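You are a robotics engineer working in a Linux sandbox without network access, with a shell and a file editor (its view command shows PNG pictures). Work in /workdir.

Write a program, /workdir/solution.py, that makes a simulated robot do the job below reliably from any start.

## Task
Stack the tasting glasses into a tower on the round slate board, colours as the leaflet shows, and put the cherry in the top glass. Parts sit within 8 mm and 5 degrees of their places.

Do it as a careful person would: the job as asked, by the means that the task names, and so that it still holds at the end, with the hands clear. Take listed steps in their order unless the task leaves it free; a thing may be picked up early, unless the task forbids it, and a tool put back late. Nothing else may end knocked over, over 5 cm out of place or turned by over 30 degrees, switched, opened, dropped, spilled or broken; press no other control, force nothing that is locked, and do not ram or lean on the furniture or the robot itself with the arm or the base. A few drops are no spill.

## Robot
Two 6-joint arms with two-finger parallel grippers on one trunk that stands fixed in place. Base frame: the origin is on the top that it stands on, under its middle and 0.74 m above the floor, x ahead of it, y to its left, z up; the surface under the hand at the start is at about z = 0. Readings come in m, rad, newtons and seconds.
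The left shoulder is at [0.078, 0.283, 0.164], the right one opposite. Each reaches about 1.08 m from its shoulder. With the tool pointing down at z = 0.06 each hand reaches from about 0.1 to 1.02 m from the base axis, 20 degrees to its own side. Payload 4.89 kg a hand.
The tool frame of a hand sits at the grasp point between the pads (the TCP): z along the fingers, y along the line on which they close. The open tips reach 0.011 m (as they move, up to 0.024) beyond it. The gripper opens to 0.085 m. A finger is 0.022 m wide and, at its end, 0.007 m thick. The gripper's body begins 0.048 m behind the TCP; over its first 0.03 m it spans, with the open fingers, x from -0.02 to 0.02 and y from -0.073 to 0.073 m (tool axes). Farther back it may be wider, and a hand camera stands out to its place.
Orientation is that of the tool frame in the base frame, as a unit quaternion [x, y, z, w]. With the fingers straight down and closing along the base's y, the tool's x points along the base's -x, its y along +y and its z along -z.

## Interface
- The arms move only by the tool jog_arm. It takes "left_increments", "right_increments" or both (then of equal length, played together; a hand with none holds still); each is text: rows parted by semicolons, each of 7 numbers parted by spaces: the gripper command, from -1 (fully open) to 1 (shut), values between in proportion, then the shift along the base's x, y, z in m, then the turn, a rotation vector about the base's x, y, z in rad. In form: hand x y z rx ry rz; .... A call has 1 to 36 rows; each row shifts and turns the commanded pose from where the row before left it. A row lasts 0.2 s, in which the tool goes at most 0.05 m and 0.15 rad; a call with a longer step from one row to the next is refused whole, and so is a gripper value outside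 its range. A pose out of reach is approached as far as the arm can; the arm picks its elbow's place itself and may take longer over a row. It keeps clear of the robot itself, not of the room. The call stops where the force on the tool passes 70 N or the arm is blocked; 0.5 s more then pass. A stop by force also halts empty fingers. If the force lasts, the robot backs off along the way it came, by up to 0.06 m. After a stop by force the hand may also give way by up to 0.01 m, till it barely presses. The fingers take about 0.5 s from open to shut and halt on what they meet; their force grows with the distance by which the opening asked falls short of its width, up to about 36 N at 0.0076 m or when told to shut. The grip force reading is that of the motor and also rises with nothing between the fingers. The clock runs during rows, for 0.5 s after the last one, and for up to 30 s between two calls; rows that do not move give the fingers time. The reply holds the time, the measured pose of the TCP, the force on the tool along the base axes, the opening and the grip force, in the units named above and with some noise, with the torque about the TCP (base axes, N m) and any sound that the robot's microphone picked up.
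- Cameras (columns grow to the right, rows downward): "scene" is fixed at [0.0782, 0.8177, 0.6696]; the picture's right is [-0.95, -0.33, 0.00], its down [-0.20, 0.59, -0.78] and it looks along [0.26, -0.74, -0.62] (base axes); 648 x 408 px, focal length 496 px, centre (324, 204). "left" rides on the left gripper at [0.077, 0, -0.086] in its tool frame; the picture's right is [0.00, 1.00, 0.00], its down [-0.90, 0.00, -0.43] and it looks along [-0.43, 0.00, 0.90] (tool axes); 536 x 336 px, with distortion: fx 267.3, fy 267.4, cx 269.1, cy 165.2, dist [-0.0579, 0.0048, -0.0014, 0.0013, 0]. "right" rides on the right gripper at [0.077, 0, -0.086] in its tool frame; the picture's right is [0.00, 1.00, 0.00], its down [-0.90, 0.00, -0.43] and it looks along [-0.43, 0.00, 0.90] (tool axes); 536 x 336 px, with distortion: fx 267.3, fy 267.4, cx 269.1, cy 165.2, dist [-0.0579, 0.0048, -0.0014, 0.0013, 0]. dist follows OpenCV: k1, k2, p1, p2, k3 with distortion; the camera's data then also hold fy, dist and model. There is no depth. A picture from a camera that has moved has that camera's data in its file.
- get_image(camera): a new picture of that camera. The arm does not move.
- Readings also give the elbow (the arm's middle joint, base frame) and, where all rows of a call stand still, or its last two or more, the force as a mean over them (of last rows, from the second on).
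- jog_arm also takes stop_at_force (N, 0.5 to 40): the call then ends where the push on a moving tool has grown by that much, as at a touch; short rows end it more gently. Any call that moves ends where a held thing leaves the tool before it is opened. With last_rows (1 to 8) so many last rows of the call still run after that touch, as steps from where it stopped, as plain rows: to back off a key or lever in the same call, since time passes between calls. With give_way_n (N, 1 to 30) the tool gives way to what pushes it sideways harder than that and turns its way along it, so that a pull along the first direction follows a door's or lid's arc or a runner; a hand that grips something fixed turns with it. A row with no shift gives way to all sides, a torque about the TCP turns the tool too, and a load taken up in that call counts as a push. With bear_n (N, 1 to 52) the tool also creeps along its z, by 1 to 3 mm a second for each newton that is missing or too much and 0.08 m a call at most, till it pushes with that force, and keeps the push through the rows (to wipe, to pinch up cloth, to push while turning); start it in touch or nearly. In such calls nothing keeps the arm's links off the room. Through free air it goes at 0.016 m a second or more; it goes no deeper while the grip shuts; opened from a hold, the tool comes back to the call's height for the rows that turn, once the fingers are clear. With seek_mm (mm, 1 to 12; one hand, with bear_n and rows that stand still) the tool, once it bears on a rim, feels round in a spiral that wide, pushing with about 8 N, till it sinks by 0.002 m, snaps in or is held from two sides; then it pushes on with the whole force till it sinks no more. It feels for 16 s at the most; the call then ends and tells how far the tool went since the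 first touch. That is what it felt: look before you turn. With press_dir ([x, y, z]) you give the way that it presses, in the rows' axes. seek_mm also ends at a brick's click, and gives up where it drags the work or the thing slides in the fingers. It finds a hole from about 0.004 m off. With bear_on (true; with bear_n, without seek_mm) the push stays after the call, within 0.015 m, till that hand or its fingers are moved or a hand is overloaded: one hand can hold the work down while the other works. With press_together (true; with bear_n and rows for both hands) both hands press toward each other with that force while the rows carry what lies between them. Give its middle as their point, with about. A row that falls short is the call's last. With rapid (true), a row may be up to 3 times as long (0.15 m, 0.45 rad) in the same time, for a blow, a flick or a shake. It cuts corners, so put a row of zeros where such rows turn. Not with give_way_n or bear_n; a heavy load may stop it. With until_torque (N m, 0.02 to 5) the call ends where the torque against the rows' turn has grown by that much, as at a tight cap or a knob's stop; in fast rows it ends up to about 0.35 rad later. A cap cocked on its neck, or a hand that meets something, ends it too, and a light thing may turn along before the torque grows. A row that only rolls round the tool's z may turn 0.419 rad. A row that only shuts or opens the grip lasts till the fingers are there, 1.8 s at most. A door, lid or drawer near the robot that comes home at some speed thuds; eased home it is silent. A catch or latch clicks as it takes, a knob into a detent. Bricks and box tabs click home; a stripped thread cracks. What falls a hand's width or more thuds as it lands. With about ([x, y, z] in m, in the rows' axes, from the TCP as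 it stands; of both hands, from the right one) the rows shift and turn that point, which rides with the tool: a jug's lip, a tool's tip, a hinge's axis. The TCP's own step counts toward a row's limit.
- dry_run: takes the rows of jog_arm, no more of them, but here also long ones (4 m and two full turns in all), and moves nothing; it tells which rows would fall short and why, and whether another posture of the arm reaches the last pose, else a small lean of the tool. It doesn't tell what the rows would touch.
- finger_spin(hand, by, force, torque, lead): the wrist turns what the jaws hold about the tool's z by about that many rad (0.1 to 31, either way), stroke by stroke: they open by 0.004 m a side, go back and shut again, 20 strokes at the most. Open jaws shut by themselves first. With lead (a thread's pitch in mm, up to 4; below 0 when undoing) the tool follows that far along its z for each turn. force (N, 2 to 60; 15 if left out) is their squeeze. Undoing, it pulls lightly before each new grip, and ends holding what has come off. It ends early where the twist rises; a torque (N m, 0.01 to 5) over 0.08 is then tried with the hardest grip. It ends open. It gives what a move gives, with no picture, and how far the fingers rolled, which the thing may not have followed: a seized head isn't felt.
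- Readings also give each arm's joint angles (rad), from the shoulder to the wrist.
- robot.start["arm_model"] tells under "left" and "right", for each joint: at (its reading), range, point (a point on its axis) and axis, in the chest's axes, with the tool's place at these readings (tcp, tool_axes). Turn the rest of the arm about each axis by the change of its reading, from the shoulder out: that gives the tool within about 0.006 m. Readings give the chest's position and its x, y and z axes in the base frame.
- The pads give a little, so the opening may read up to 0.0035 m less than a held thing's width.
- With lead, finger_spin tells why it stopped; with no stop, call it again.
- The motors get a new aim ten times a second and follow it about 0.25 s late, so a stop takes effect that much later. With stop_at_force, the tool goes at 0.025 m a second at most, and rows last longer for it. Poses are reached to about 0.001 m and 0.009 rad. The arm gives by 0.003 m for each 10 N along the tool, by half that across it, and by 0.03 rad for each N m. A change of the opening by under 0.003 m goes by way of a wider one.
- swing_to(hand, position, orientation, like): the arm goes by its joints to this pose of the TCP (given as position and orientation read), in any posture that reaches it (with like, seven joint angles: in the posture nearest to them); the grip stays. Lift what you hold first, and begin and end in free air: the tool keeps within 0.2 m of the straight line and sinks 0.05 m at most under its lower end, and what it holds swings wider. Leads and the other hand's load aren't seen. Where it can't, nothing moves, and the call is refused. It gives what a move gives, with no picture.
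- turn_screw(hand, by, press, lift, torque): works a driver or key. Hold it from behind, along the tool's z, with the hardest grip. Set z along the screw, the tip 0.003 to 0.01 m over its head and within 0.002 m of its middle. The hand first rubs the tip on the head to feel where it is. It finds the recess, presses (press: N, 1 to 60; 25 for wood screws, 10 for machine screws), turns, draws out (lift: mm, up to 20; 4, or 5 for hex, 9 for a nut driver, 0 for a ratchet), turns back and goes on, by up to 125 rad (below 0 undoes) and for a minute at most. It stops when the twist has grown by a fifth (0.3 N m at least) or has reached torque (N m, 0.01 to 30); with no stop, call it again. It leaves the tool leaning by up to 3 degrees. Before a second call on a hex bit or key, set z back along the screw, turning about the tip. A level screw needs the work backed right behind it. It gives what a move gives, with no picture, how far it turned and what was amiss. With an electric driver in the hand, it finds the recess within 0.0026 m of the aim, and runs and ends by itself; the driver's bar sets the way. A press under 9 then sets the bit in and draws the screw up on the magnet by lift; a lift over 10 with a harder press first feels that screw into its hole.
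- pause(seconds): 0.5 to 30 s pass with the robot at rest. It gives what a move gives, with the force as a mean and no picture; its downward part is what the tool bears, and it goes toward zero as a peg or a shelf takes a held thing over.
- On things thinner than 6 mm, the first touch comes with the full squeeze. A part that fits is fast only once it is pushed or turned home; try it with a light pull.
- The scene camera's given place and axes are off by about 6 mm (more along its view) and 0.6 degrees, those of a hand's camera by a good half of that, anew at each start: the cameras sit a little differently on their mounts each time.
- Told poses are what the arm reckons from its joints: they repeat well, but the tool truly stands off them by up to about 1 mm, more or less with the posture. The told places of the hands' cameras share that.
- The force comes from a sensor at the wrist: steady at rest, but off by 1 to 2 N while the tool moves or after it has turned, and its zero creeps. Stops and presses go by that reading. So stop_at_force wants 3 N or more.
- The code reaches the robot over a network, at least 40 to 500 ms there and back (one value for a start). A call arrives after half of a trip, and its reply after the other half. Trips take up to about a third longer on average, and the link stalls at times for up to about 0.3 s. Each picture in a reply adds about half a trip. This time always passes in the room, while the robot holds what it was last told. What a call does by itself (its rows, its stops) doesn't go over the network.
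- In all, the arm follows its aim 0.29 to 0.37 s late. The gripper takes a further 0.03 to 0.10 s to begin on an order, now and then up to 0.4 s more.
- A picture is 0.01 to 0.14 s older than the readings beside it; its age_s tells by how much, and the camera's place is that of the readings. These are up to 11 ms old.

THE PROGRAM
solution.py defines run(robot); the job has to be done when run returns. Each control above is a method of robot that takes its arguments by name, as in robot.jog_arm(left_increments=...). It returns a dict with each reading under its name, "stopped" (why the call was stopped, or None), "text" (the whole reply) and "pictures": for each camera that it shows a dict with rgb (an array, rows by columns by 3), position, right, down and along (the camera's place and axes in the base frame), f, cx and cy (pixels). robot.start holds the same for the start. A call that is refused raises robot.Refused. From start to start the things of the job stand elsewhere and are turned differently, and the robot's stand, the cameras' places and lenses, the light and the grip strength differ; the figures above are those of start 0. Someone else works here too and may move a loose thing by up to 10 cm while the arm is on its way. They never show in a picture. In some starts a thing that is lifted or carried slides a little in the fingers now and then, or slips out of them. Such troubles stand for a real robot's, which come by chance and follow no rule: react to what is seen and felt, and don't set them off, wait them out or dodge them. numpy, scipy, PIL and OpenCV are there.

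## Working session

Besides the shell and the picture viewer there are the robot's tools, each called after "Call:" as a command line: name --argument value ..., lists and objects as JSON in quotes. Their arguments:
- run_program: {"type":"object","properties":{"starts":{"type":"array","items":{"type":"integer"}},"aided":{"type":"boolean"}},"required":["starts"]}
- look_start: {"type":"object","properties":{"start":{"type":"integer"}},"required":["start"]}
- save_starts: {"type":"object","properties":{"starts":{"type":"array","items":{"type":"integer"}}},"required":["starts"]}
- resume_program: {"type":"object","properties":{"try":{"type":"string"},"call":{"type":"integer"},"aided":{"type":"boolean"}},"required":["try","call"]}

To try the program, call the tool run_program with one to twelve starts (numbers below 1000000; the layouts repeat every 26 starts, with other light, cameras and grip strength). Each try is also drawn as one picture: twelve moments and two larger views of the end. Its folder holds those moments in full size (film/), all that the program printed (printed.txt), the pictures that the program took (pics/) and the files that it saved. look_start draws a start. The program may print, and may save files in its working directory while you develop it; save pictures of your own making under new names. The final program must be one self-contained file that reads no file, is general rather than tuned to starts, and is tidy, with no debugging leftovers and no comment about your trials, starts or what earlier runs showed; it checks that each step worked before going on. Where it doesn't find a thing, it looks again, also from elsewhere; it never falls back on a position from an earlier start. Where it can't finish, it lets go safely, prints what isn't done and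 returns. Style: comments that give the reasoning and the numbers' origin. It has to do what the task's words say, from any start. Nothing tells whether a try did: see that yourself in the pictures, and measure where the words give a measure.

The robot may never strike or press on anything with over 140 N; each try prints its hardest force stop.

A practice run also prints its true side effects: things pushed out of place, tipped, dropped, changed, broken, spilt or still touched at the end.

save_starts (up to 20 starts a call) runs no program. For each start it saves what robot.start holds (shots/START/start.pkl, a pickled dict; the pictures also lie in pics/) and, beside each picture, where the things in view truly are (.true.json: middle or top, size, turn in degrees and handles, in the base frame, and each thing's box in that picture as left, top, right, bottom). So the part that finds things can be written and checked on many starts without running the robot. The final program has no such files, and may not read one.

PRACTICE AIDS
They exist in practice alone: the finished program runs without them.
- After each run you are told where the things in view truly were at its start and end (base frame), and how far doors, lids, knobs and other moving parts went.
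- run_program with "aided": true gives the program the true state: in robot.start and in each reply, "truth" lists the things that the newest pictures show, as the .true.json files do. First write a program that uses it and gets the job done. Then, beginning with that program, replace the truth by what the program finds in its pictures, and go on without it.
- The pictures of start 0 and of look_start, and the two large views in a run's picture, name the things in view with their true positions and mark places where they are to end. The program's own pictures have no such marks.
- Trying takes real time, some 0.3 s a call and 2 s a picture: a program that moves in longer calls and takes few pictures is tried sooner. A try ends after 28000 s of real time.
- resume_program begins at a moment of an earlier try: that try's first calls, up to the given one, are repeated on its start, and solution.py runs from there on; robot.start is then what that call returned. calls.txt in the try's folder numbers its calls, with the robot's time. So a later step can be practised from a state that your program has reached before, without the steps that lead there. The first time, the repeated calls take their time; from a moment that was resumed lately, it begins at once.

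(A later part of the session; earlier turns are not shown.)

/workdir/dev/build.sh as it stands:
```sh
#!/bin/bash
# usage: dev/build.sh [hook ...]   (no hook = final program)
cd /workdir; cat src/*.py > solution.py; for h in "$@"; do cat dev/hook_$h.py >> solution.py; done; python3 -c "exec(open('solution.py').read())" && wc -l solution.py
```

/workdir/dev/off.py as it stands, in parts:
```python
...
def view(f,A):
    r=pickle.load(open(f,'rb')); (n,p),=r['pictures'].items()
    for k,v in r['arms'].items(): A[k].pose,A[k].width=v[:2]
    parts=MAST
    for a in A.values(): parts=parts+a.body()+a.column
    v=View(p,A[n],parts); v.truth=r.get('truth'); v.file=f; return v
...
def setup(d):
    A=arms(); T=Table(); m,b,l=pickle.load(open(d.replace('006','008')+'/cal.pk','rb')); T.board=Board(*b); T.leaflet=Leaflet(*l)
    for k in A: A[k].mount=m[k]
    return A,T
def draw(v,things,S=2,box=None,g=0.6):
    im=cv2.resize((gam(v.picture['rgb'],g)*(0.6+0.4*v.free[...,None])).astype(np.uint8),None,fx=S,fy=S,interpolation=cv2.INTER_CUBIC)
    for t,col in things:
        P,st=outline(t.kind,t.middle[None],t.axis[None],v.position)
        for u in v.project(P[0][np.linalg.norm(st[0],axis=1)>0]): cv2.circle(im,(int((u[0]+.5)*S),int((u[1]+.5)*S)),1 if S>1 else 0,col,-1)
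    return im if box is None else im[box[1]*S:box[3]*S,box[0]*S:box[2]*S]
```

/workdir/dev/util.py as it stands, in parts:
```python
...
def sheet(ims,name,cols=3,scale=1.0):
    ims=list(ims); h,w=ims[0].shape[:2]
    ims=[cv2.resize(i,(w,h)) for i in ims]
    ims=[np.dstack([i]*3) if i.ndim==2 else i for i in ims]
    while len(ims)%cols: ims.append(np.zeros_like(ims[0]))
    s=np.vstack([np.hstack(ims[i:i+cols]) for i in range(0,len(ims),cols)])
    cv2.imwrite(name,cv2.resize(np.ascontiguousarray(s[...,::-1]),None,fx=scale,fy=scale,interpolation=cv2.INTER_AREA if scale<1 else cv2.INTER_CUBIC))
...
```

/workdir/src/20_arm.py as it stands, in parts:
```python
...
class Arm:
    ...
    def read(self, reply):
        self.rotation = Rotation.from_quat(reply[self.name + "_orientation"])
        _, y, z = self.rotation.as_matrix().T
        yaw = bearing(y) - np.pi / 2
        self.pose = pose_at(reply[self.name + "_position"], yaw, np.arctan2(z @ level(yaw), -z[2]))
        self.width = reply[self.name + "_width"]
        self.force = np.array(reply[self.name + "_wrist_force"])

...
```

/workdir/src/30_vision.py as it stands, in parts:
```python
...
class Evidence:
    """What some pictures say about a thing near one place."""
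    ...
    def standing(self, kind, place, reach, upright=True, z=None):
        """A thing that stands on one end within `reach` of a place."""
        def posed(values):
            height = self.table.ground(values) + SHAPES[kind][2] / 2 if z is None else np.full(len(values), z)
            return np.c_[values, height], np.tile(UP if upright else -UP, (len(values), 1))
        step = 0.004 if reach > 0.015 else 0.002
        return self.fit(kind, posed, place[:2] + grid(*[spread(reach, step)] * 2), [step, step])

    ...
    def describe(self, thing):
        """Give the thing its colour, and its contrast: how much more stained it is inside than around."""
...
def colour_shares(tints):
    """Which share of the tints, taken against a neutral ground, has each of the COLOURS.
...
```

```bash
cd /workdir && cat src/60_job.py; cat dev/t_leaf.py dev/off.py dev/util.py
```

```text
# ---------------------------------------------------------------------------
# The job
# ---------------------------------------------------------------------------

STEPS = ((0, 1, 2), (3, 4, 5), (6, 7, 8), (9,))     # the places that the leaflet's steps 2 to 5 fill
WELL_PLACED, ACCEPTABLE = 0.005, 0.007              # 8 mm are allowed, and the cameras err by 1 to 2
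MOST_TROUBLES = 30


class GiveUp(Exception):
    """The job can't be finished."""


class Job:
    def __init__(self, robot):
        self.robot, self.table = robot, Table()
        self.mover = Mover(robot, self.table)
        self.eyes = Eyes(self.mover)
        self.hands = Hands(self.mover, self.eyes)
        self.colours = []       # for each place in the tower
        self.built = {}         # place -> the glass that stands there
        self.cherry_in = False
        self.variants = itertools.count()
        self.focus = None       # where the present step works, and trouble would show

    # -- Finding out how things stand --

    def get_bearings(self):
        """Find board, leaflet, table edges and loose things, and calibrate the cameras on the way."""
        table, views = self.table, []
        for _ in range(3):
            views = self.eyes.survey(next(self.variants))
            if not views:
                continue
            table.board, table.leaflet = find_board(views, table), find_leaflet(views)
            if table.board is not None and table.leaflet is not None and self.calibrate():
                break
        else:
            raise GiveUp("the slate board or the leaflet was not found")
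        for view in views:
            view.aim()
        table.leaflet = find_leaflet(views) or table.leaflet
        table.sides = find_sides(views, table)
        find_things(views, table)

    def calibrate(self):
        for variant in range(2):
            views = [view for arm in self.mover.arms[::-1]
                     for view in self.eyes.circle(self.table.board.rings(), (0.24, 0.33, 0.24, 0.29),
                                                  (0.0, -0.25), variant, [arm])]
            if all(sum(view.arm is arm for view in views) >= 2 for arm in self.mover.arms):
                board = calibrate(views, self.table.board, self.table)
                if board is not None:
                    self.table.board = board
                    return True
        return False

    def read_leaflet(self):
        leaflet = self.table.leaflet
        for distance, aside in ((0.33, 0.0), (0.3, 0.3), (0.3, -0.3), (0.42, 0.0)):
            for view in self.eyes.look_at(leaflet.point(*STEP_ICONS.T), distance, [leaflet.turn + aside], (0.35, 0.55)):
                colours = read_colours(view, leaflet)
                if colours is not None:
                    self.colours = [colour for colour, places in zip(colours, STEPS) for _ in places]
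                    return
        raise GiveUp("the leaflet could not be read")

    def loose(self, kind=None, colour=None):
        return [thing for thing in self.table.things if thing not in self.built.values()
                and kind in (None, thing.kind) and colour in (None, thing.colour)]

    def missing(self):
        """How many parts of the job are not accounted for."""
        glasses = [thing.colour for thing in self.table.things if thing.kind == "glass"]
        return (sum(max(self.colours.count(colour) - glasses.count(colour), 0) for colour in COLOURS)
                + (not self.cherry_in and not self.loose("cherry")))

    def look_again(self, near=None, reach=0.0):
        """Replace what is known of the loose things, everywhere or near one place, by a fresh look."""
        views = self.eyes.survey(next(self.variants), near, reach)
        for thing in self.loose():
            shown = any(sample(view.free, view.project(thing.corners())).mean() > 0.8 for view in views)
            if near is None or (shown and apart(thing.middle, near) < reach):
                self.table.things.remove(thing)
        if views:
            find_things(views, self.table, near, reach + 0.05)

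    def standing_at(self, views, index, reach=0.012):
        """The best fit of a glass to a place in the tower, and whether there is one."""
        place = self.table.board.places()[index]
        known = [thing for thing in self.table.things if np.linalg.norm(thing.middle - place) < 0.025]
        evidence = Evidence(views, place, self.table, known[0] if known else None)
        glass = evidence.describe(evidence.standing("glass", place, reach, z=place[2]))
        return glass, glass.score > SURE

    def tower_disturbed(self, view):
        """Whether a picture that was taken on the way speaks against the board or the glasses on it."""
        board = Evidence([view], self.table.board.middle, self.table).standing(
            "board", self.table.board.middle, 0.008, z=BOARD_TOP / 2)
        if board.seen > 0.3 and (board.score < 0.3 or apart(board.middle, self.table.board.middle) > 0.005):
            return True
        glasses = [self.standing_at([view], index, 0.004)[0] for index in self.built]
        return any(glass.seen > 0.6 and glass.score < 0.35 for glass in glasses)

    def inspect_tower(self):
        """Look at the board from all round and take stock of what stands on it. True if all is as thought."""
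        table, before = self.table, set(self.built)
        views = self.eyes.circle(table.board.places(), (0.31,) * 4, (0.0, 0.2, -0.2), next(self.variants))
        if len(views) < 2:
            raise Trouble("the tower can't be seen")
        slate = Evidence(views, table.board.middle, table).standing("board", table.board.middle, 0.008, z=BOARD_TOP / 2)
        if slate.score < 0.3 or apart(slate.middle, table.board.middle) > 0.003:
            table.board = find_board(views, Table()) or table.board
        # From the top down, since the upper glasses hide the lower ones.
        for index, place in reversed(list(enumerate(table.board.places()))):
            glass, there = self.standing_at(views, index)
            if glass.seen < 0.3:
                continue
            table.things = [thing for thing in table.things if thing is not self.built.get(index)
                            and (thing.kind != "glass" or np.linalg.norm(thing.middle - place) > 0.025)]
            self.built.pop(index, None)
            if there:
                table.things.append(glass)
                if glass.colour == self.colours[index] and apart(glass.middle, place) < ACCEPTABLE:
                    self.built[index] = glass
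        places = table.board.places()
        for index in sorted(self.built):    # a glass only counts while all that bear it do
            bearers = np.nonzero((apart(places, places[index]) < 0.04) & (places[:, 2] < places[index, 2] - 0.03))[0]
            if not set(bearers) <= set(self.built):
                del self.built[index]
        return set(self.built) == before

    def sees_cherry_in_top(self):
        """Look straight down into the top glass."""
        rest = self.built[9].middle + UP * (GLASS_FLOOR + (CHERRY_HEIGHT - GLASS_HEIGHT) / 2)
        for yaws, tilt in ((YAWS, -0.25), (YAWS[:12], -0.15), (YAWS[12:], -0.4)):
            views = self.eyes.look_at(rest, 0.22, yaws, [tilt])
            if views and Evidence(views, rest, Table()).standing("cherry", rest, 0.008, z=rest[2]).score > SURE:
                return True
        return False

    # -- Doing --

    def shift(self, thing, targets, check_tower=False):
        """Move a thing to the first of the targets that can be reached. Returns the arm and the
        thing as put down, or None if no hand can do it."""
        self.focus = thing.middle
        plan = self.hands.reach(thing, targets)
        if plan is None:
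            return None
        arm, grasp, put, target = plan
        self.hands.take(arm, thing, grasp)
        try:
            self.mover.go(arm, above(put))
            if thing.kind == "glass":
                self.check_target(*self.hands.see_load(arm), target, check_tower)
            return arm, self.hands.set_down(arm, put, target)
        finally:
            self.focus = arm.pose[:3]

    def check_target(self, view, held, target, check_tower):
        self.table.things.append(held)      # so that it isn't taken for something new
        try:
            found = find_things([view], self.table, target.middle, 0.07) if target.middle[2] < 0.06 else []
            if any(thing.distance(target.middle) < RIM_RADIUS + 0.003 for thing in found):
                raise Trouble("something stands where the glass is to go")
            if check_tower and self.tower_disturbed(view):
                raise Trouble("the board or the tower has changed")
        finally:
            self.table.things.remove(held)

    def clear_away(self, thing):
        """Stand a thing upright on a free spot. Where the hand can't turn a glass that far in
        one go, it is first laid down where there is room."""
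        axes = [UP] if thing.axis[2] > 0.9 else [UP, level(0.0)] if thing.axis[2] > -0.9 else [level(0.0)]
        targets = [target for axis in axes for target in self.hands.free_spots(thing, thing.middle, axis)]
        if self.shift(thing, targets) is None:
            raise Trouble(f"no hand can take the {thing.colour} {thing.kind}")
        self.look_again(self.focus, 0.15)

    def place_glass(self, glass, index, check_tower):
        place = self.table.board.places()[index]
        done = self.shift(glass, [Thing("glass", place)], check_tower)
        if done is None:    # no arm reaches both, so it goes by way of the table
            return self.clear_away(glass)
        arm, placed = done
        seen, there = self.standing_at([self.eyes.snap(arm)], index)
        if not there:
            raise Trouble(f"the {placed.colour} glass does not stand where it was put")
        placed.middle = seen.middle
        if apart(seen.middle, place) > WELL_PLACED:
            raise Trouble(f"the {placed.colour} glass stands off its place")
        self.built[index] = placed

    def place_cherry(self, cherry):
        top = self.built[9].middle
        done = self.shift(cherry, [Thing("cherry", top + UP * (GLASS_HEIGHT + CHERRY_HEIGHT) / 2)])
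        if done is None:
            return self.clear_away(cherry)
        self.table.things.remove(done[1])
        self.cherry_in = self.sees_cherry_in_top()
        if not self.cherry_in:
            raise Trouble("the cherry does not show in the top glass")

    def find(self, kind, colour):
        """The loose things of a kind; if none is known, the whole table is searched, twice if need be."""
        for _ in range(2):
            if not self.loose(kind, colour):
                self.look_again()
        if not self.loose(kind, colour):
            raise GiveUp(f"no {colour} {kind} was found")
        return self.loose(kind, colour)

    def step(self, check_tower):
        """Do the next thing that the leaflet asks for. True once all is done and checked."""
        places = self.table.board.places()
        empty = next((free for step in STEPS if (free := [i for i in step if i not in self.built])), None)
        if empty is None:
            if self.cherry_in:
                self.focus = self.table.board.middle
                return self.inspect_tower()
            self.place_cherry(self.find("cherry", "red")[0])
            return False
        glasses = self.find("glass", self.colours[empty[0]])
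        # Whatever has come to be within the tower's space goes first, from the top down.
        strays = [thing for thing in self.loose() if thing.kind != "dish" and thing.distance(places).min() < 0.032]
        if strays:
            glasses = [max(strays, key=lambda thing: thing.middle[2])]
        upright = [glass for glass in glasses
                   if glass.kind == "glass" and glass.axis[2] > 0.9 and glass.colour == self.colours[empty[0]]]
        if not upright:
            self.clear_away(glasses[0])
            return False
        # Each glass goes to the place on its side of the board; the arm that is out goes first.
        pairs = zip(*linear_sum_assignment(apart(np.array([g.middle for g in upright])[:, None], places[empty])))
        busy = min(self.mover.arms, key=lambda arm: apart(arm.pose, self.table.board.middle))
        glass, index = min(((upright[g], empty[p]) for g, p in pairs), key=lambda pair: apart(pair[0].middle, busy.base))
        self.place_glass(glass, index, check_tower)
        return False

    def free_hands(self):
        """Get both hands empty and up out of the things."""
        for arm in self.mover.arms:
            if arm.load is None and arm.width > arm.asked + 0.002:
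                self.mover.set_fingers(arm, min(arm.width + 0.014, FULLY_OPEN))
            if arm.pose[2] < TRAVEL_HEIGHT - 0.002:
                self.mover.go_along(arm, [at_height(arm.pose, TRAVEL_HEIGHT)], LIFTING)
            if arm.load is not None:
                self.hands.put_aside(arm)

    def recover(self):
        """After trouble: see how things stand where it happened, and farther off if a part is gone."""
        self.free_hands()
        if apart(self.focus, self.table.board.middle) < BOARD_RADIUS + 0.1:
            self.inspect_tower()
            if 9 in self.built and not self.cherry_in and not self.loose("cherry"):
                self.cherry_in = self.sees_cherry_in_top()
        self.look_again(self.focus, 0.2)
        if self.missing():
            self.look_again()

    def build(self):
        for arm in self.mover.arms:
            self.mover.follow(arm, [at_height(arm.pose, max(arm.pose[2], PARK_HEIGHT))])
        self.get_bearings()
        self.read_leaflet()
        if self.missing():
            self.look_again()
        self.focus, troubles, shaken = self.table.board.middle, 0, False
        for _ in range(4 * MOST_TROUBLES):
            try:
                if shaken:
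                    self.recover()
                # Right after a thorough look, a glance on the way is not to overrule it.
                check_tower, shaken = not shaken, False
                if self.step(check_tower):
                    return
            except Trouble as trouble:
                print(f"Looking again: {trouble}")
                troubles, shaken = troubles + 1, True
                if troubles == MOST_TROUBLES:
                    break
        raise GiveUp("too much went wrong")

    def withdraw(self):
        try:
            self.free_hands()
            for arm in sorted(self.mover.arms, key=lambda arm: apart(arm.pose, arm.base), reverse=True):
                self.mover.go(arm, self.mover.rests(arm)[0])
        except Trouble as trouble:
            print(f"The hands could not be drawn right back: {trouble}")


def run(robot):
    job = Job(robot)
    try:
        job.build()
        print("The tower stands, with the cherry in the top glass.")
    except (GiveUp, Trouble) as reason:
        print(f"Not done: {reason}. {len(job.built)} of 10 glasses are in place, and the cherry is "
              f"{'' if job.cherry_in else 'not seen '}in the top glass.")
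    job.withdraw()
exec(open('dev/off.py').read())
ims=[]
for d in sorted(glob.glob('runs/008_*')):
    A,T=setup(d)
    for f in glob.glob(d+'/*leaflet.pkl'):
        v=view(f,A); print(read_colours(v,T.leaflet))
        g=grid(np.linspace(0,1,297),np.linspace(0,1,420)); im=sample(v.picture['rgb'],v.project(T.leaflet.point(g[:,1],g[:,0]))).reshape(297,420,3).copy()
        for a,b in STEP_ICONS: cv2.rectangle(im,(int((a-.012)*420),int((b-.025)*297)),(int((a+.012)*420),int((b+.025)*297)),(255,255,0),1)
        ims.append(im)
sheet(ims,'my/a.jpg',3)
import sys,pickle,glob,time; sys.path.insert(0,'dev')
from util import sheet,gam
exec(compile(''.join(open(f).read() for f in sorted(glob.glob('src/[1-4]*.py'))),'/tmp/all.py','exec'))
open('/tmp/all.py','w').write(''.join(open(f).read() for f in sorted(glob.glob('src/[1-4]*.py'))))
np.set_printoptions(suppress=True,linewidth=200,precision=4)
ST=pickle.load(open('shots/0/start.pkl','rb'))
def arms(): return {n:Arm(n,ST) for n in ('left','right')}
def view(f,A):
    r=pickle.load(open(f,'rb')); (n,p),=r['pictures'].items()
    for k,v in r['arms'].items(): A[k].pose,A[k].width=v[:2]
    parts=MAST
    for a in A.values(): parts=parts+a.body()+a.column
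    v=View(p,A[n],parts); v.truth=r.get('truth'); v.file=f; return v
def tr(views,name):
    for v in views:
        for t in v.truth:
            if name in t['name']: return t
def setup(d):
    A=arms(); T=Table(); m,b,l=pickle.load(open(d.replace('006','008')+'/cal.pk','rb')); T.board=Board(*b); T.leaflet=Leaflet(*l)
    for k in A: A[k].mount=m[k]
    return A,T
def draw(v,things,S=2,box=None,g=0.6):
    im=cv2.resize((gam(v.picture['rgb'],g)*(0.6+0.4*v.free[...,None])).astype(np.uint8),None,fx=S,fy=S,interpolation=cv2.INTER_CUBIC)
    for t,col in things:
        P,st=outline(t.kind,t.middle[None],t.axis[None],v.position)
        for u in v.project(P[0][np.linalg.norm(st[0],axis=1)>0]): cv2.circle(im,(int((u[0]+.5)*S),int((u[1]+.5)*S)),1 if S>1 else 0,col,-1)
    return im if box is None else im[box[1]*S:box[3]*S,box[0]*S:box[2]*S]
import pickle,glob,cv2,numpy as np
def load(f):
    r=pickle.load(open(f,'rb')); return list(r['pictures'].values())[0]
def sheet(ims,name,cols=3,scale=1.0):
    ims=list(ims); h,w=ims[0].shape[:2]
    ims=[cv2.resize(i,(w,h)) for i in ims]
    ims=[np.dstack([i]*3) if i.ndim==2 else i for i in ims]
    while len(ims)%cols: ims.append(np.zeros_like(ims[0]))
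    s=np.vstack([np.hstack(ims[i:i+cols]) for i in range(0,len(ims),cols)])
    cv2.imwrite(name,cv2.resize(np.ascontiguousarray(s[...,::-1]),None,fx=scale,fy=scale,interpolation=cv2.INTER_AREA if scale<1 else cv2.INTER_CUBIC))
def gam(i,g=0.6): return (255*(i/255.)**g).astype(np.uint8)
def proj(p,X):
    X=np.asarray(X,float)-p['position']; z=X@p['along']; x=X@p['right']/z; y=X@p['down']/z
    k1,k2,p1,p2,k3=p.get('dist',np.zeros(5)); r=x*x+y*y; k=1+k1*r+k2*r*r
    u=p['f']*(x*k+2*p1*x*y+p2*(r+2*x*x))+p['cx']; v=p.get('fy',p['f'])*(y*k+p1*(r+2*y*y)+2*p2*x*y)+p['cy']
    bad=(z<0.01)|(r>2.2)
    return np.stack([np.where(bad,-99,u),np.where(bad,-99,v)],-1)
def ray(p,uv):
    K=np.array([[p['f'],0,p['cx']],[0,p.get('fy',p['f']),p['cy']],[0,0,1]])
    n=cv2.undistortPoints(np.array(uv,float).reshape(-1,1,2),K,np.array(p.get('dist',np.zeros(5)),float)).reshape(-1,2)
    return n[:,:1]*p['right']+n[:,1:]*p['down']+p['along']
def onz(p,uv,z):
    d=ray(p,uv); return p['position']+d*((z-p['position'][2])/d[:,2:])
```

```bash
cd /workdir && sed -i 's/^STEP_ICONS = .*/STEP_ICONS = np.array([[0.463, 0.125], [0.703, 0.125], [0.942, 0.125], [0.224, 0.567]])    # shares of the page/' src/10_model.py && python3 dev/t_leaf.py && dev/build.sh log
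```

```text
['blue', 'clear', 'green', 'red']
['blue', 'clear', 'green', 'red']
['blue', 'clear', 'green', 'red']
['blue', 'clear', 'green', 'red']
['blue', 'clear', 'green', 'red']
['blue', 'clear', 'green', 'red']
1791 solution.py
```

View /workdir/my/a.jpg

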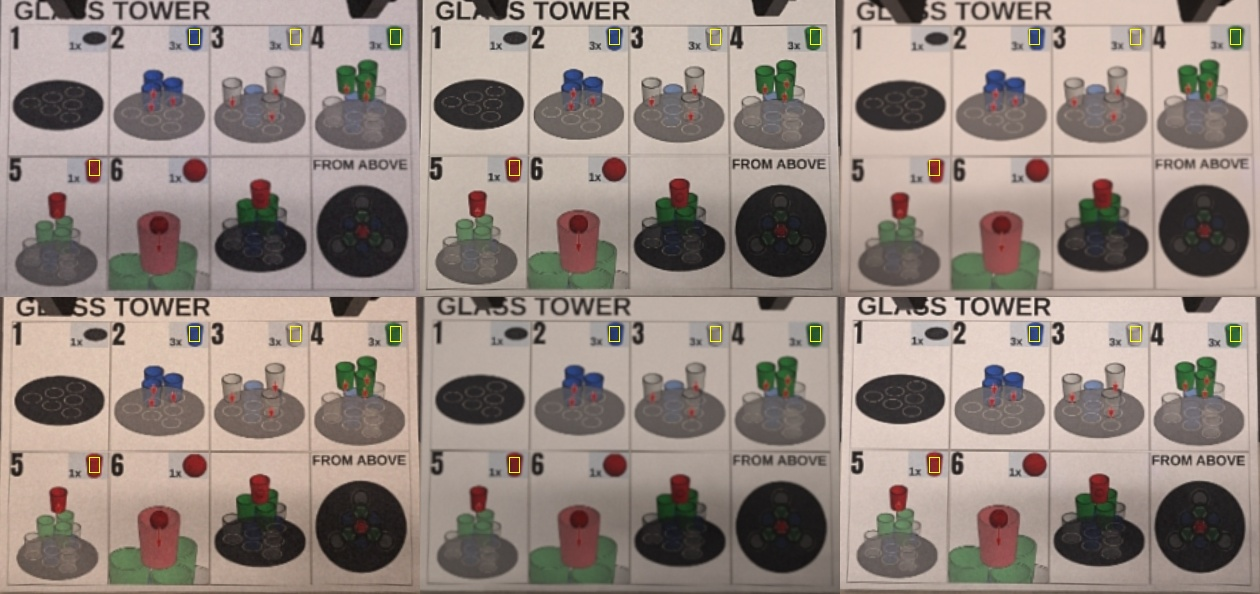

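Call:
run_program --starts '[1]'

```text
start 1: the program ran to its end; ended at 913 s after 563 calls; force stops 0; side effects: none; picture: runs/010_start1/film.png
truly, at the start (base frame, m): round slate board middle [0.34, 0.108, 0.005], turned -91.0 degrees; blue tasting glass middle [0.246, 0.438, 0.03], turned -3.0 degrees; blue tasting glass middle [0.136, -0.182, 0.03], turned 38.0 degrees; blue tasting glass middle [0.217, 0.324, 0.03], turned -147.0 degrees; clear tasting glass middle [0.088, 0.161, 0.03], turned 157.0 degrees; clear tasting glass middle [0.436, 0.277, 0.03], turned -72.0 degrees; clear tasting glass middle [0.429, -0.136, 0.03], turned -128.0 degrees; green tasting glass middle [0.114, 0.026, 0.03], turned 103.0 degrees; green tasting glass middle [0.547, 0.499, 0.03], turned 85.0 degrees; red tasting glass middle [0.313, 0.294, 0.03], turned 12.0 degrees; leaflet middle [0.589, 0.015, 0.133], turned -89.0 degrees; cherry dish middle [0.35, -0.28, 0.006], turned -90.0 degrees
truly, at the end (base frame, m): round slate board middle [0.34, 0.108, 0.005], turned -91.0 degrees; blue tasting glass middle [0.357, 0.137, 0.039], turned 79.0 degrees; blue tasting glass middle [0.358, 0.075, 0.039], turned 17.0 degrees; blue tasting glass middle [0.304, 0.107, 0.039], turned -146.0 degrees; clear tasting glass middle [0.411, 0.106, 0.039], turned 127.0 degrees; clear tasting glass middle [0.305, 0.17, 0.039], turned -72.0 degrees; clear tasting glass middle [0.301, 0.046, 0.039], turned -129.0 degrees; green tasting glass middle [0.321, 0.139, 0.099], turned 103.0 degrees; green tasting glass middle [0.375, 0.107, 0.099], turned 85.0 degrees; green tasting glass middle [0.319, 0.076, 0.099], turned 83.0 degrees; red tasting glass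 middle [0.339, 0.107, 0.159], turned 12.0 degrees
```

```bash
cd /workdir && cat runs/010_start1/log.txt | cut -c1-200; ls runs/010_start1 | grep -v pkl
```

```text
survey 14 (0,) call 53 t 73.5
 resid 0.00057
calibrate 8 True
  found 81 dish/clear [ 0.3478 -0.2791  0.0065] ax[0. 0. 1.] s0.75 n5.3
  found 81 glass/blue [0.2454 0.4377 0.03  ] ax[0. 0. 1.] s0.88 n6.3
  found 81 glass/blue [0.2164 0.3226 0.03  ] ax[0. 0. 1.] s0.89 n5.2
  found 81 glass/blue [ 0.1353 -0.1826  0.03  ] ax[0. 0. 1.] s0.90 n5.6
  found 81 glass/green [0.5466 0.4989 0.03  ] ax[0. 0. 1.] s0.88 n3.0
  found 81 glass/red [0.3128 0.2942 0.03  ] ax[0. 0. 1.] s0.87 n5.7
  found 81 glass/green [ 0.2235 -0.1153  0.03  ] ax[0. 0. 1.] s0.89 n6.0
  found 81 glass/clear [0.4351 0.2784 0.03  ] ax[0. 0. 1.] s0.78 n4.6
  found 81 glass/clear [0.0859 0.1605 0.03  ] ax[0. 0. 1.] s0.74 n4.0
  found 81 glass/green [0.1122 0.0255 0.03  ] ax[0. 0. 1.] s0.90 n4.6
  found 81 glass/clear [ 0.4266 -0.1355  0.03  ] ax[0. 0. 1.] s0.72 n5.6
  found 81 cherry/red [ 0.1402 -0.2608  0.01  ] ax[0. 0. 1.] s0.94 n5.5
bearings [0.3392 0.1074 0.0045] -1.0 [0.4935 0.0135 0.    ] 1.22 [-0.535  0.755] [array([-2.6, -4.1,  5. , -6.9,  4.8, -5.4]), array([ 0.9, -0.7, -4.9, -2. , -2.8, -2.1])]
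colours ['blue', 'clear', 'green', 'red']
reach 89 141.8 glass/blue [0.2164 0.3226 0.03  ] ax[0. 0. 1.] s0.89 n5.2 ('left', array([-1.05, -0.5 ]), array([ 0.3  ,  0.113,  0.058, -1.047, -0.5  ]))
  refit 90 2.5
  refit 92 1.6
  fingers 0.04 0.0513 [ 0.2122  0.3305  0.0496 -1.0524 -0.4985] [0.5 0.5 1.7]
  load 98 glass/blue [-0.0171  0.      0.0156] ax[ 0.48  0.   -0.88] s0.00 n0.0 0.69 0.0513
  fit 98 board/None [0.3392 0.1072 0.0045] ax[0. 0. 1.] s0.76 n0.5 0.3
  fingers 0.064 0.0642 [ 0.2995  0.1139  0.0589 -1.0465 -0.4946] [-0.5  0.2 -0.3]
  stand 105 0 glass/blue [0.3016 0.108  0.039 ] ax[0. 0. 1.] s0.83 n1.0 off 1.8
reach 110 174.7 glass/blue [0.2454 0.4377 0.03  ] ax[0. 0. 1.] s0.88 n6.3 ('left', array([-0.52, -0.5 ]), array([ 0.352,  0.136,  0.058,  0.262, -0.5  ]))
  refit 111 1.1
  refit 113 0.9
  fingers 0.04 0.0513 [ 0.2399  0.4403  0.0492 -0.519  -0.4971] [0.9 0.8 0.8]
  load 119 glass/blue [-0.0137  0.      0.0147] ax[ 0.48  0.   -0.88] s0.00 n0.0 0.71 0.0513
  found 119 glass/clear [0.3073 0.1659 0.039 ] ax[0. 0. 1.] s0.47 n0.9
  found 119 glass/clear [0.343  0.1365 0.0324] ax[-0.76 -0.64  0.08] s0.45 n0.7
Looking again: something stands where the glass is to go
  fingers 0.064 0.0638 [ 0.1952 -0.023   0.0497  0.5233 -0.4952] [ 0.5  0.  -0.2]
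  fit 140 board/None [0.3389 0.1069 0.0045] ax[0. 0. 1.] s0.93 n4.0 0.6
  stand 140 9 glass/clear [0.3494 0.0972 0.159 ] ax[0. 0. 1.] s0.15 n4.0 off 14.5
  stand 140 8 glass/clear [0.3107 0.0615 0.099 ] ax[0. 0. 1.] s0.20 n4.0 off 18.2
  stand 140 7 glass/clear [0.3153 0.1515 0.099 ] ax[0. 0. 1.] s0.22 n4.0 off 14.3
  stand 140 6 glass/clear [0.3924 0.1033 0.099 ] ax[0. 0. 1.] s0.25 n4.0 off 17.8
  stand 140 5 glass/clear [0.304  0.0518 0.039 ] ax[0. 0. 1.] s0.42 n3.8 off 6.0
  stand 140 4 glass/clear [0.3137 0.158  0.039 ] ax[0. 0. 1.] s0.43 n2.2 off 15.2
  stand 140 3 glass/clear [0.4042 0.1032 0.039 ] ax[0. 0. 1.] s0.41 n4.0 off 7.2
  stand 140 2 glass/clear [0.3533 0.1328 0.039 ] ax[0. 0. 1.] s0.46 n4.0 off 6.8
  stand 140 1 glass/clear [0.352  0.0826 0.039 ] ax[0. 0. 1.] s0.47 n3.5 off 7.9
  stand 140 0 glass/blue [0.3026 0.1063 0.039 ] ax[0. 0. 1.] s0.94 n3.8 off 1.9
survey 3 (2, array([0.3522, 0.1364, 0.1294]), 0.2) call 149 t 241.9
  found 149 glass/clear [0.4345 0.2767 0.03  ] ax[0. 0. 1.] s0.82 n3.0
  found 149 glass/red [0.3121 0.2937 0.03  ] ax[0. 0. 1.] s0.88 n2.2
  found 149 glass/clear [0.5479 0.2048 0.03  ] ax[-0. -0. -1.] s0.45 n0.8
reach 157 252.6 glass/blue [ 0.2  -0.02  0.03] ax[0. 0. 1.] s0.00 n0.0 ('right', array([-0.52,  0.  ]), array([0.358, 0.138, 0.056, 0.   , 0.   ]))
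  refit 158 1.6
  refit 160 0.8
  fingers 0.04 0.0513 [ 0.2015 -0.0209  0.0472 -0.5176 -0.0049] [-0.2  0.1  0.8]
  load 166 glass/blue [-0.0002  0.      0.0429] ax[ 0.03 -0.   -1.  ] s0.00 n0.0 0.73 0.0509
  fingers 0.064 0.0638 [ 0.3588  0.1383  0.0838  0.     -0.034 ] [0.1 0.2 0.2]
  stand 173 2 glass/blue [0.3566 0.1371 0.039 ] ax[0. 0. 1.] s0.84 n1.0 off 1.4
reach 181 295.1 glass/blue [ 0.1353 -0.1826  0.03  ] ax[0. 0. 1.] s0.90 n5.6 ('left', array([-1.05,  0.  ]), array([ 0.357,  0.076,  0.056, -1.047,  0.   ]))
  refit 182 2.1
Looking again: the blue glass is not where it was
survey 4 (3, array([ 0.1353, -0.1826,  0.03  ]), 0.2) call 200 t 322.9
  found 200 glass/blue [ 0.145  -0.1235  0.03  ] ax[0. 0. 1.] s0.93 n4.0
  found 200 glass/green [ 0.2224 -0.1146  0.03  ] ax[0. 0. 1.] s0.92 n3.0
  found 200 cherry/red [ 0.1405 -0.2605  0.01  ] ax[0. 0. 1.] s0.95 n4.0
reach 205 328.3 glass/blue [ 0.145  -0.1235  0.03  ] ax[0. 0. 1.] s0.93 n4.0 ('right', array([2.62, 0.  ]), array([0.357, 0.076, 0.056, 2.094, 0.   ]))
  refit 206 2.0
  refit 208 0.6
  fingers 0.04 0.0513 [ 0.1454 -0.1212  0.0474 -3.6655  0.0039] [0.5 0.1 0.4]
  load 214 glass/blue [-0.0002  0.      0.0184] ax[-0.  0. -1.] s0.00 n0.0 0.69 0.0509
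  fingers 0.064 0.0642 [ 0.3563  0.0761  0.0563 -4.1844  0.001 ] [ 0.  -0.1  0.1]
  stand 221 1 glass/blue [0.3573 0.0744 0.039 ] ax[0. 0. 1.] s0.76 n1.0 off 1.9
reach 226 362.6 glass/clear [ 0.4266 -0.1355  0.03  ] ax[0. 0. 1.] s0.72 n5.6 ('right', array([1.05, 0.  ]), array([0.302, 0.046, 0.056, 1.047, 0.   ]))
  refit 227 1.3
  refit 229 1.1
  fingers 0.04 0.0509 [ 0.4281 -0.1351  0.0478  1.0428  0.0027] [0.6 0.  1.3]
  load 235 glass/clear [0.0002 0.     0.017 ] ax[-0. -0. -1.] s0.00 n0.0 0.58 0.0509
  fit 235 board/None [0.3392 0.1074 0.0045] ax[0. 0. 1.] s0.80 n0.7 0.0
  fingers 0.064 0.0642 [ 0.3022  0.0467  0.0567  1.0489 -0.0025] [ 0.1  0.1 -0.1]
  stand 242 5 glass/clear [0.3013 0.0465 0.039 ] ax[0. 0. 1.] s0.74 n1.0 off 1.1
reach 250 401.0 glass/clear [0.0859 0.1605 0.03  ] ax[0. 0. 1.] s0.74 n4.0 ('left', array([1.83, 0.  ]), array([0.304, 0.17 , 0.056, 2.094, 0.   ]))
  refit 251 2.5
  refit 253 0.8
  fingers 0.04 0.0509 [ 0.0891  0.1602  0.0467 -4.4486 -0.0028] [-0.4  0.1  1.1]
  STOP 256 jog_arm 411.7 stopped in row 7 (left hand): the held thing left the tool; the commanded pose i []
Looking again: the glass is not in the left hand
survey 4 (4, array([0.0859, 0.1605, 0.03  ]), 0.2) call 268 t 429.6
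  found 268 glass/clear [0.0307 0.1327 0.0234] ax[-0.88 -0.46  0.08] s0.79 n4.0
  found 268 glass/green [0.1136 0.0264 0.03  ] ax[0. 0. 1.] s0.92 n3.4
reach 273 434.7 glass/clear [0.4345 0.2767 0.03  ] ax[0. 0. 1.] s0.82 n3.0 ('left', array([2.09, 0.  ]), array([0.304, 0.17 , 0.056, 2.094, 0.   ]))
  refit 274 2.0
  refit 276 0.6
  fingers 0.04 0.0505 [ 0.4369  0.2767  0.0477 -4.1844 -0.001 ] [-0.5  0.3  0.8]
  load 282 glass/clear [-0.001   0.      0.0174] ax[ 0.01  0.   -1.  ] s0.00 n0.0 0.69 0.0505
  fingers 0.064 0.0642 [ 0.3051  0.1689  0.0566 -4.1844 -0.001 ] [-0.7  0.4 -0.3]
  stand 289 4 glass/clear [0.3054 0.1693 0.039 ] ax[0. 0. 1.] s0.71 n1.0 off 1.3
reach 289 462.6 glass/clear [0.5479 0.2048 0.03  ] ax[-0. -0. -1.] s0.45 n0.8 None
Looking again: no hand can take the clear glass
survey 3 (5, array([0.5479, 0.2048, 0.03  ]), 0.2) call 298 t 475.0
reach 303 482.6 glass/clear [0.0307 0.1327 0.0234] ax[-0.88 -0.46  0.08] s0.79 n4.0 ('left', array([0.48, 0.  ]), array([ 0.116,  0.124,  0.027, -0.785,  0.   ]))
  refit 304 1.1
  refit 306 0.8
  fingers 0.04 0.0498 [ 0.0246  0.1298  0.0283  0.4744 -0.0014] [ 0.3 -0.4 -0.8]
  load 312 glass/clear [-0.0074  0.      0.0054] ax[ 1.   -0.01 -0.08] s0.00 n0.0 0.57 0.0498
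  fingers 0.064 0.0642 [ 0.1152  0.1246  0.0282 -0.7903  0.004 ] [-0.1 -0.2  0.4]
survey 3 (6, array([0.115 , 0.1247, 0.1299]), 0.15) call 327 t 526.0
  found 327 glass/clear [0.1222 0.1217 0.0234] ax[-0.73  0.67  0.08] s0.78 n3.0
  found 327 glass/green [0.1138 0.0265 0.03  ] ax[0. 0. 1.] s0.90 n2.9
reach 335 539.5 glass/clear [0.1222 0.1217 0.0234] ax[-0.73  0.67  0.08] s0.78 n3.0 ('right', array([-0.74,  0.6 ]), array([ 0.123,  0.121,  0.038,  0.262, -0.888]))
  refit 336 2.7
  refit 338 1.1
  fingers 0.04 0.049 [ 0.1188  0.1261  0.0275 -0.7444  0.5942] [0.3 0.2 0.6]
  load 344 glass/clear [-0.0031  0.      0.0088] ax[ 0.78  0.04 -0.63] s0.00 n0.0 0.62 0.049
  fingers 0.064 0.0638 [ 0.1245  0.1212  0.0383  0.2601 -0.8909] [ 0.1  0.2 -0.1]
survey 2 (7, array([0.1242, 0.1211, 0.1296]), 0.15) call 359 t 585.8
  found 359 glass/green [0.1134 0.0258 0.03  ] ax[0. 0. 1.] s0.90 n2.0
  found 359 glass/clear [0.1194 0.1195 0.03  ] ax[0. 0. 1.] s0.80 n2.0
reach 364 589.5 glass/clear [0.1194 0.1195 0.03  ] ax[0. 0. 1.] s0.80 n2.0 ('left', array([0.52, 0.  ]), array([0.411, 0.106, 0.056, 0.   , 0.   ]))
  refit 365 0.3
  refit 367 0.8
  fingers 0.04 0.0513 [ 0.1191  0.1195  0.0473  0.5176 -0.0009] [-0.2  0.6  0.5]
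  load 373 glass/clear [-0.0013  0.      0.0178] ax[ 0. -0. -1.] s0.00 n0.0 0.68 0.0513
  fit 373 board/None [0.3379 0.1067 0.0045] ax[0. 0. 1.] s0.69 n0.5 1.5
  fingers 0.064 0.0642 [ 0.4094  0.1058  0.0564 -0.006  -0.002 ] [ 0.7 -0.8 -0.8]
  stand 380 3 glass/clear [0.4097 0.1052 0.039 ] ax[0. 0. 1.] s0.75 n1.0 off 1.4
reach 385 627.5 glass/green [0.1134 0.0258 0.03  ] ax[0. 0. 1.] s0.90 n2.0 ('left', array([-2.62,  0.25]), array([ 0.319,  0.137,  0.116, -2.618,  0.25 ]))
  refit 386 1.5
Looking again: the green glass is not where it was
survey 3 (8, array([0.1134, 0.0258, 0.03  ]), 0.2) call 401 t 650.0
  found 401 glass/green [0.1133 0.0259 0.03  ] ax[0. 0. 1.] s0.92 n3.0
  found 401 glass/green [ 0.2232 -0.1135  0.03  ] ax[0. 0. 1.] s0.89 n3.0
reach 410 667.0 glass/green [0.1133 0.0259 0.03  ] ax[0. 0. 1.] s0.92 n3.0 ('right', array([3.4 , 0.25]), array([0.319, 0.138, 0.116, 3.403, 0.25 ]))
  refit 411 1.3
Looking again: the green glass is not where it was
survey 4 (9, array([0.1133, 0.0259, 0.03  ]), 0.2) call 432 t 703.9
  found 432 glass/green [ 0.2237 -0.1144  0.03  ] ax[0. 0. 1.] s0.91 n3.0
  found 432 glass/green [0.113  0.0261 0.03  ] ax[0. 0. 1.] s0.93 n3.9
reach 437 707.5 glass/green [0.113  0.0261 0.03  ] ax[0. 0. 1.] s0.93 n3.9 ('left', array([ 0. , -0.5]), array([ 0.316,  0.139,  0.118,  0.   , -0.5  ]))
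  refit 438 1.1
  refit 440 1.5
  fingers 0.04 0.0509 [ 0.1062  0.0248  0.0495 -0.0019 -0.5011] [ 0.8 -0.3  0.7]
  load 446 glass/green [-0.0163  0.      0.0141] ax[ 0.48 -0.   -0.88] s0.00 n0.0 0.68 0.0509
  fingers 0.064 0.0642 [ 0.3136  0.1389  0.1185 -0.0019 -0.5011] [-0.9 -0.2  0.2]
  stand 453 7 glass/green [0.3208 0.1387 0.099 ] ax[0. 0. 1.] s0.80 n1.0 off 1.0
reach 458 739.1 glass/green [0.5466 0.4989 0.03  ] ax[0. 0. 1.] s0.88 n3.0 ('left', array([-0.26,  0.  ]), array([ 0.375,  0.107,  0.116, -0.262,  0.   ]))
  refit 459 1.5
  refit 461 1.6
  fingers 0.04 0.0505 [ 0.5448  0.4986  0.0476 -0.2606  0.002 ] [0.4 0.3 1. ]
  load 467 glass/green [-0.0022  0.      0.0179] ax[ 0.01 -0.   -1.  ] s0.00 n0.0 0.67 0.0505
  fit 467 board/None [0.3389 0.1072 0.0045] ax[0. 0. 1.] s0.68 n0.5 0.4
  fingers 0.064 0.0642 [ 0.3725  0.1073  0.1166 -0.2606  0.    ] [-0.4  0.9 -0.6]
  stand 474 6 glass/green [0.3747 0.1063 0.099 ] ax[0. 0. 1.] s0.72 n1.0 off 0.6
reach 482 779.6 glass/green [ 0.2237 -0.1144  0.03  ] ax[0. 0. 1.] s0.91 n3.0 ('right', array([1.05, 0.  ]), array([0.321, 0.077, 0.116, 1.047, 0.   ]))
  refit 483 1.5
  refit 485 2.4
  fingers 0.04 0.0513 [ 0.2246 -0.1134  0.0475  1.04    0.0003] [-0.1 -0.4  0.5]
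  load 492 glass/green [-0.0006  0.      0.0188] ax[-0. -0. -1.] s0.00 n0.0 0.67 0.0513
  fit 492 board/None [0.3392 0.1079 0.0045] ax[0. 0. 1.] s0.80 n0.7 0.5
  fingers 0.064 0.0635 [0.3204 0.0767 0.116  1.0472 0.0003] [-0.1 -0.2  0. ]
  stand 499 8 glass/green [0.319 0.075 0.099] ax[0. 0. 1.] s0.73 n1.0 off 2.5
reach 507 817.0 glass/red [0.3121 0.2937 0.03  ] ax[0. 0. 1.] s0.88 n2.2 ('left', array([0.52, 0.  ]), array([0.339, 0.107, 0.176, 0.524, 0.   ]))
  refit 508 0.7
  refit 510 0.7
  fingers 0.04 0.0513 [0.3125 0.2928 0.0478 0.5283 0.0047] [ 0.9 -0.8  1.3]
  load 516 glass/red [-0.0013  0.      0.0181] ax[ 0.  0. -1.] s0.00 n0.0 0.69 0.0513
  fit 516 board/None [0.3392 0.1074 0.0045] ax[0. 0. 1.] s0.76 n0.6 0.0
  fingers 0.064 0.0642 [ 0.3385  0.1066  0.1767  0.52   -0.0014] [-0.3  0.5  0.2]
  stand 523 9 glass/red [0.3379 0.1057 0.159 ] ax[0. 0. 1.] s0.77 n1.0 off 2.2
reach 531 854.6 cherry/red [ 0.1405 -0.2605  0.01  ] ax[0. 0. 1.] s0.95 n4.0 ('right', array([-1.57,  0.5 ]), array([ 0.338,  0.106,  0.215, -1.571,  0.   ]))
  fit 532 cherry/None [ 0.1405 -0.262   0.01  ] ax[0. 0. 1.] s0.86 n1.0 1.5
  refit 532 1.5
  fit 534 cherry/None [ 0.1415 -0.2647  0.01  ] ax[0. 0. 1.] s0.76 n1.0 2.9
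  refit 534 2.9
  fingers 0.016 0.0228 [ 0.1422 -0.2543  0.0292 -1.5653  0.5002] [ 0.3 -0.1  0. ]
  fingers 0.036 0.0361 [ 0.3376  0.1058  0.2151 -1.5736 -0.0028] [0.8 0.4 0. ]
  fit 547 cherry/None [0.3389 0.1027 0.148 ] ax[0. 0. 1.] s0.82 n1.0 3.2
  fit 559 board/None [0.3394 0.1074 0.0045] ax[0. 0. 1.] s0.94 n3.4 0.2
  stand 559 9 glass/red [0.3392 0.1072 0.159 ] ax[0. 0. 1.] s0.88 n4.0 off 0.3
  stand 559 8 glass/green [0.319  0.0752 0.099 ] ax[0. 0. 1.] s0.82 n2.8 off 2.3
  stand 559 7 glass/green [0.3208 0.1387 0.099 ] ax[0. 0. 1.] s0.82 n2.2 off 1.0
  stand 559 6 glass/green [0.3752 0.1073 0.099 ] ax[0. 0. 1.] s0.78 n2.2 off 0.6
  stand 559 5 glass/clear [0.3013 0.046  0.039 ] ax[0. 0. 1.] s0.84 n2.3 off 1.0
  stand 559 4 glass/clear [0.3039 0.169  0.039 ] ax[0. 0. 1.] s0.82 n1.8 off 1.1
  stand 559 3 glass/clear [0.4107 0.1057 0.039 ] ax[0. 0. 1.] s0.85 n1.8 off 0.5
  stand 559 2 glass/blue [0.3566 0.1388 0.039 ] ax[0. 0. 1.] s0.80 n0.6 off 1.2
  stand 559 1 glass/blue [0.3573 0.0751 0.039 ] ax[0. 0. 1.] s0.86 n1.1 off 1.2
  stand 559 0 glass/blue [0.3034 0.1068 0.039 ] ax[0. 0. 1.] s0.84 n1.1 off 1.3
The tower stands, with the cherry in the top glass.
cpu 52.293913636
cal.pk
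calls.txt
film
film.png
log.txt
pics
printed.txt
solution.py
```

View /workdir/runs/010_start1/film.png

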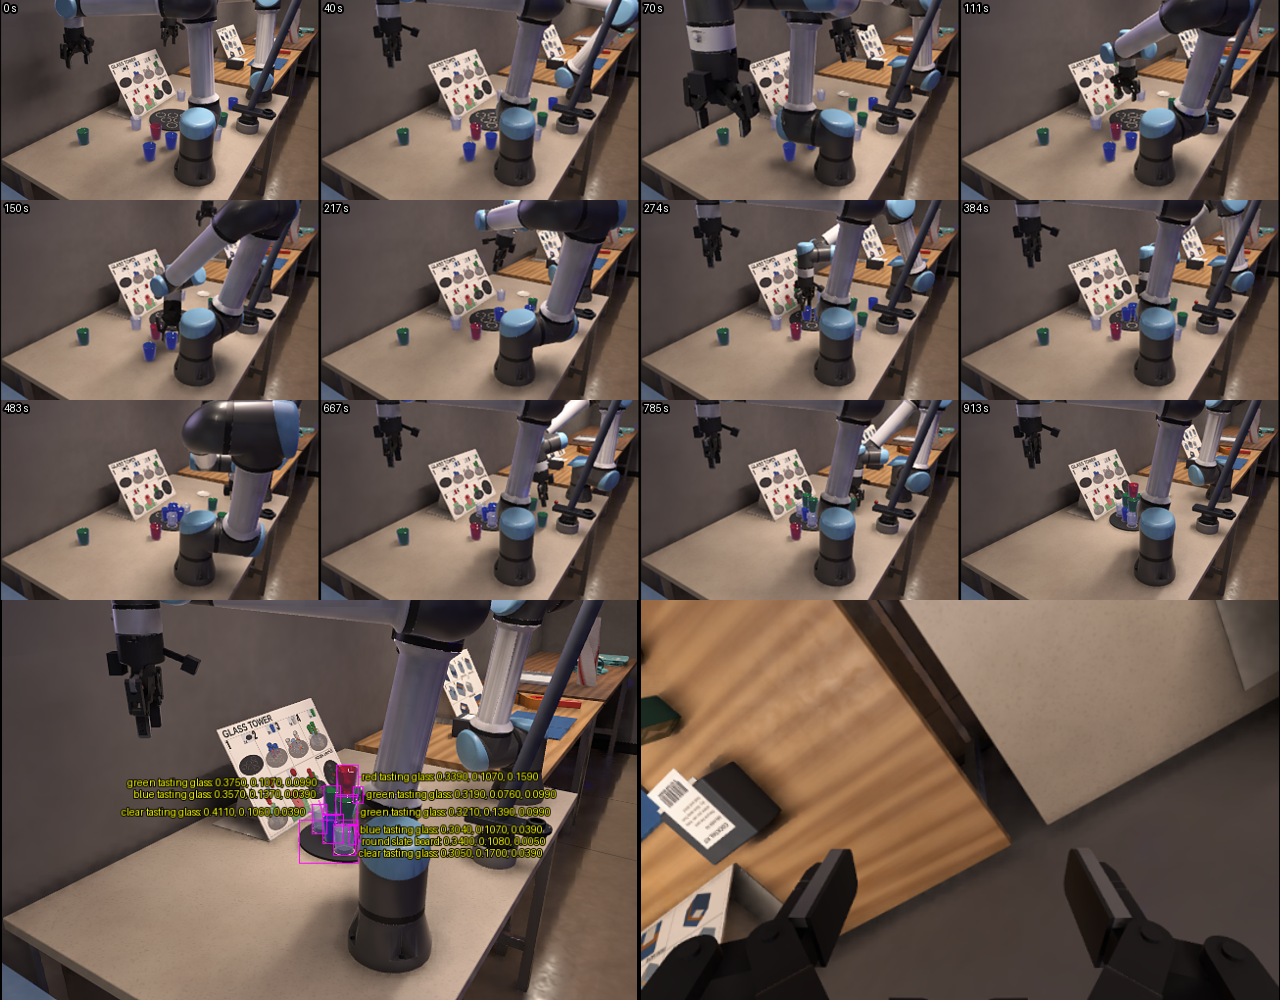

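```bash
cd /workdir && cat > dev/t1.py <<'E'
exec(open('dev/off.py').read())
d='runs/010_start1'; A,T=setup(d); ims=[]
for n,p in ((388,[.114,.026,.03]),(413,[.114,.026,.03]),(184,[.136,-.182,.03]),(485,[.2237,-.1144,.03])):
    v=view(f'{d}/p{n:03d}.pkl',A); p=np.array(p)
    e=Evidence([v],p,T); t=e.describe(e.standing('glass',p,.008)); print(n,t.middle,t.score,t.seen,t.colour,colour_shares(t.tints),v.table_tint)
    ims.append(draw(v,[(t,(255,255,0))],1))
sheet(ims,'my/a.jpg',2)
E
python3 dev/t1.py
```

```text
388 [0.1128 0.0267 0.03  ] 0.7046994733192099 0.610464021727043 clear [0.0303 0.7273 0.2424 0.    ] [ 0.2784 -0.0044]
413 [0.112  0.0257 0.03  ] 0.7786833723182031 0.6541622097370172 clear [0.   0.96 0.04 0.  ] [0.2125 0.0001]
184 [ 0.1375 -0.1732  0.03  ] 0.10691903907500387 0.950167172246378 clear [0. 1. 0. 0.] [0.2946 0.0053]
485 [ 0.2242 -0.1137  0.03  ] 0.8090762850917337 0.9200305491144731 green [0.     0.3962 0.6038 0.    ] [0.2463 0.0154]
```

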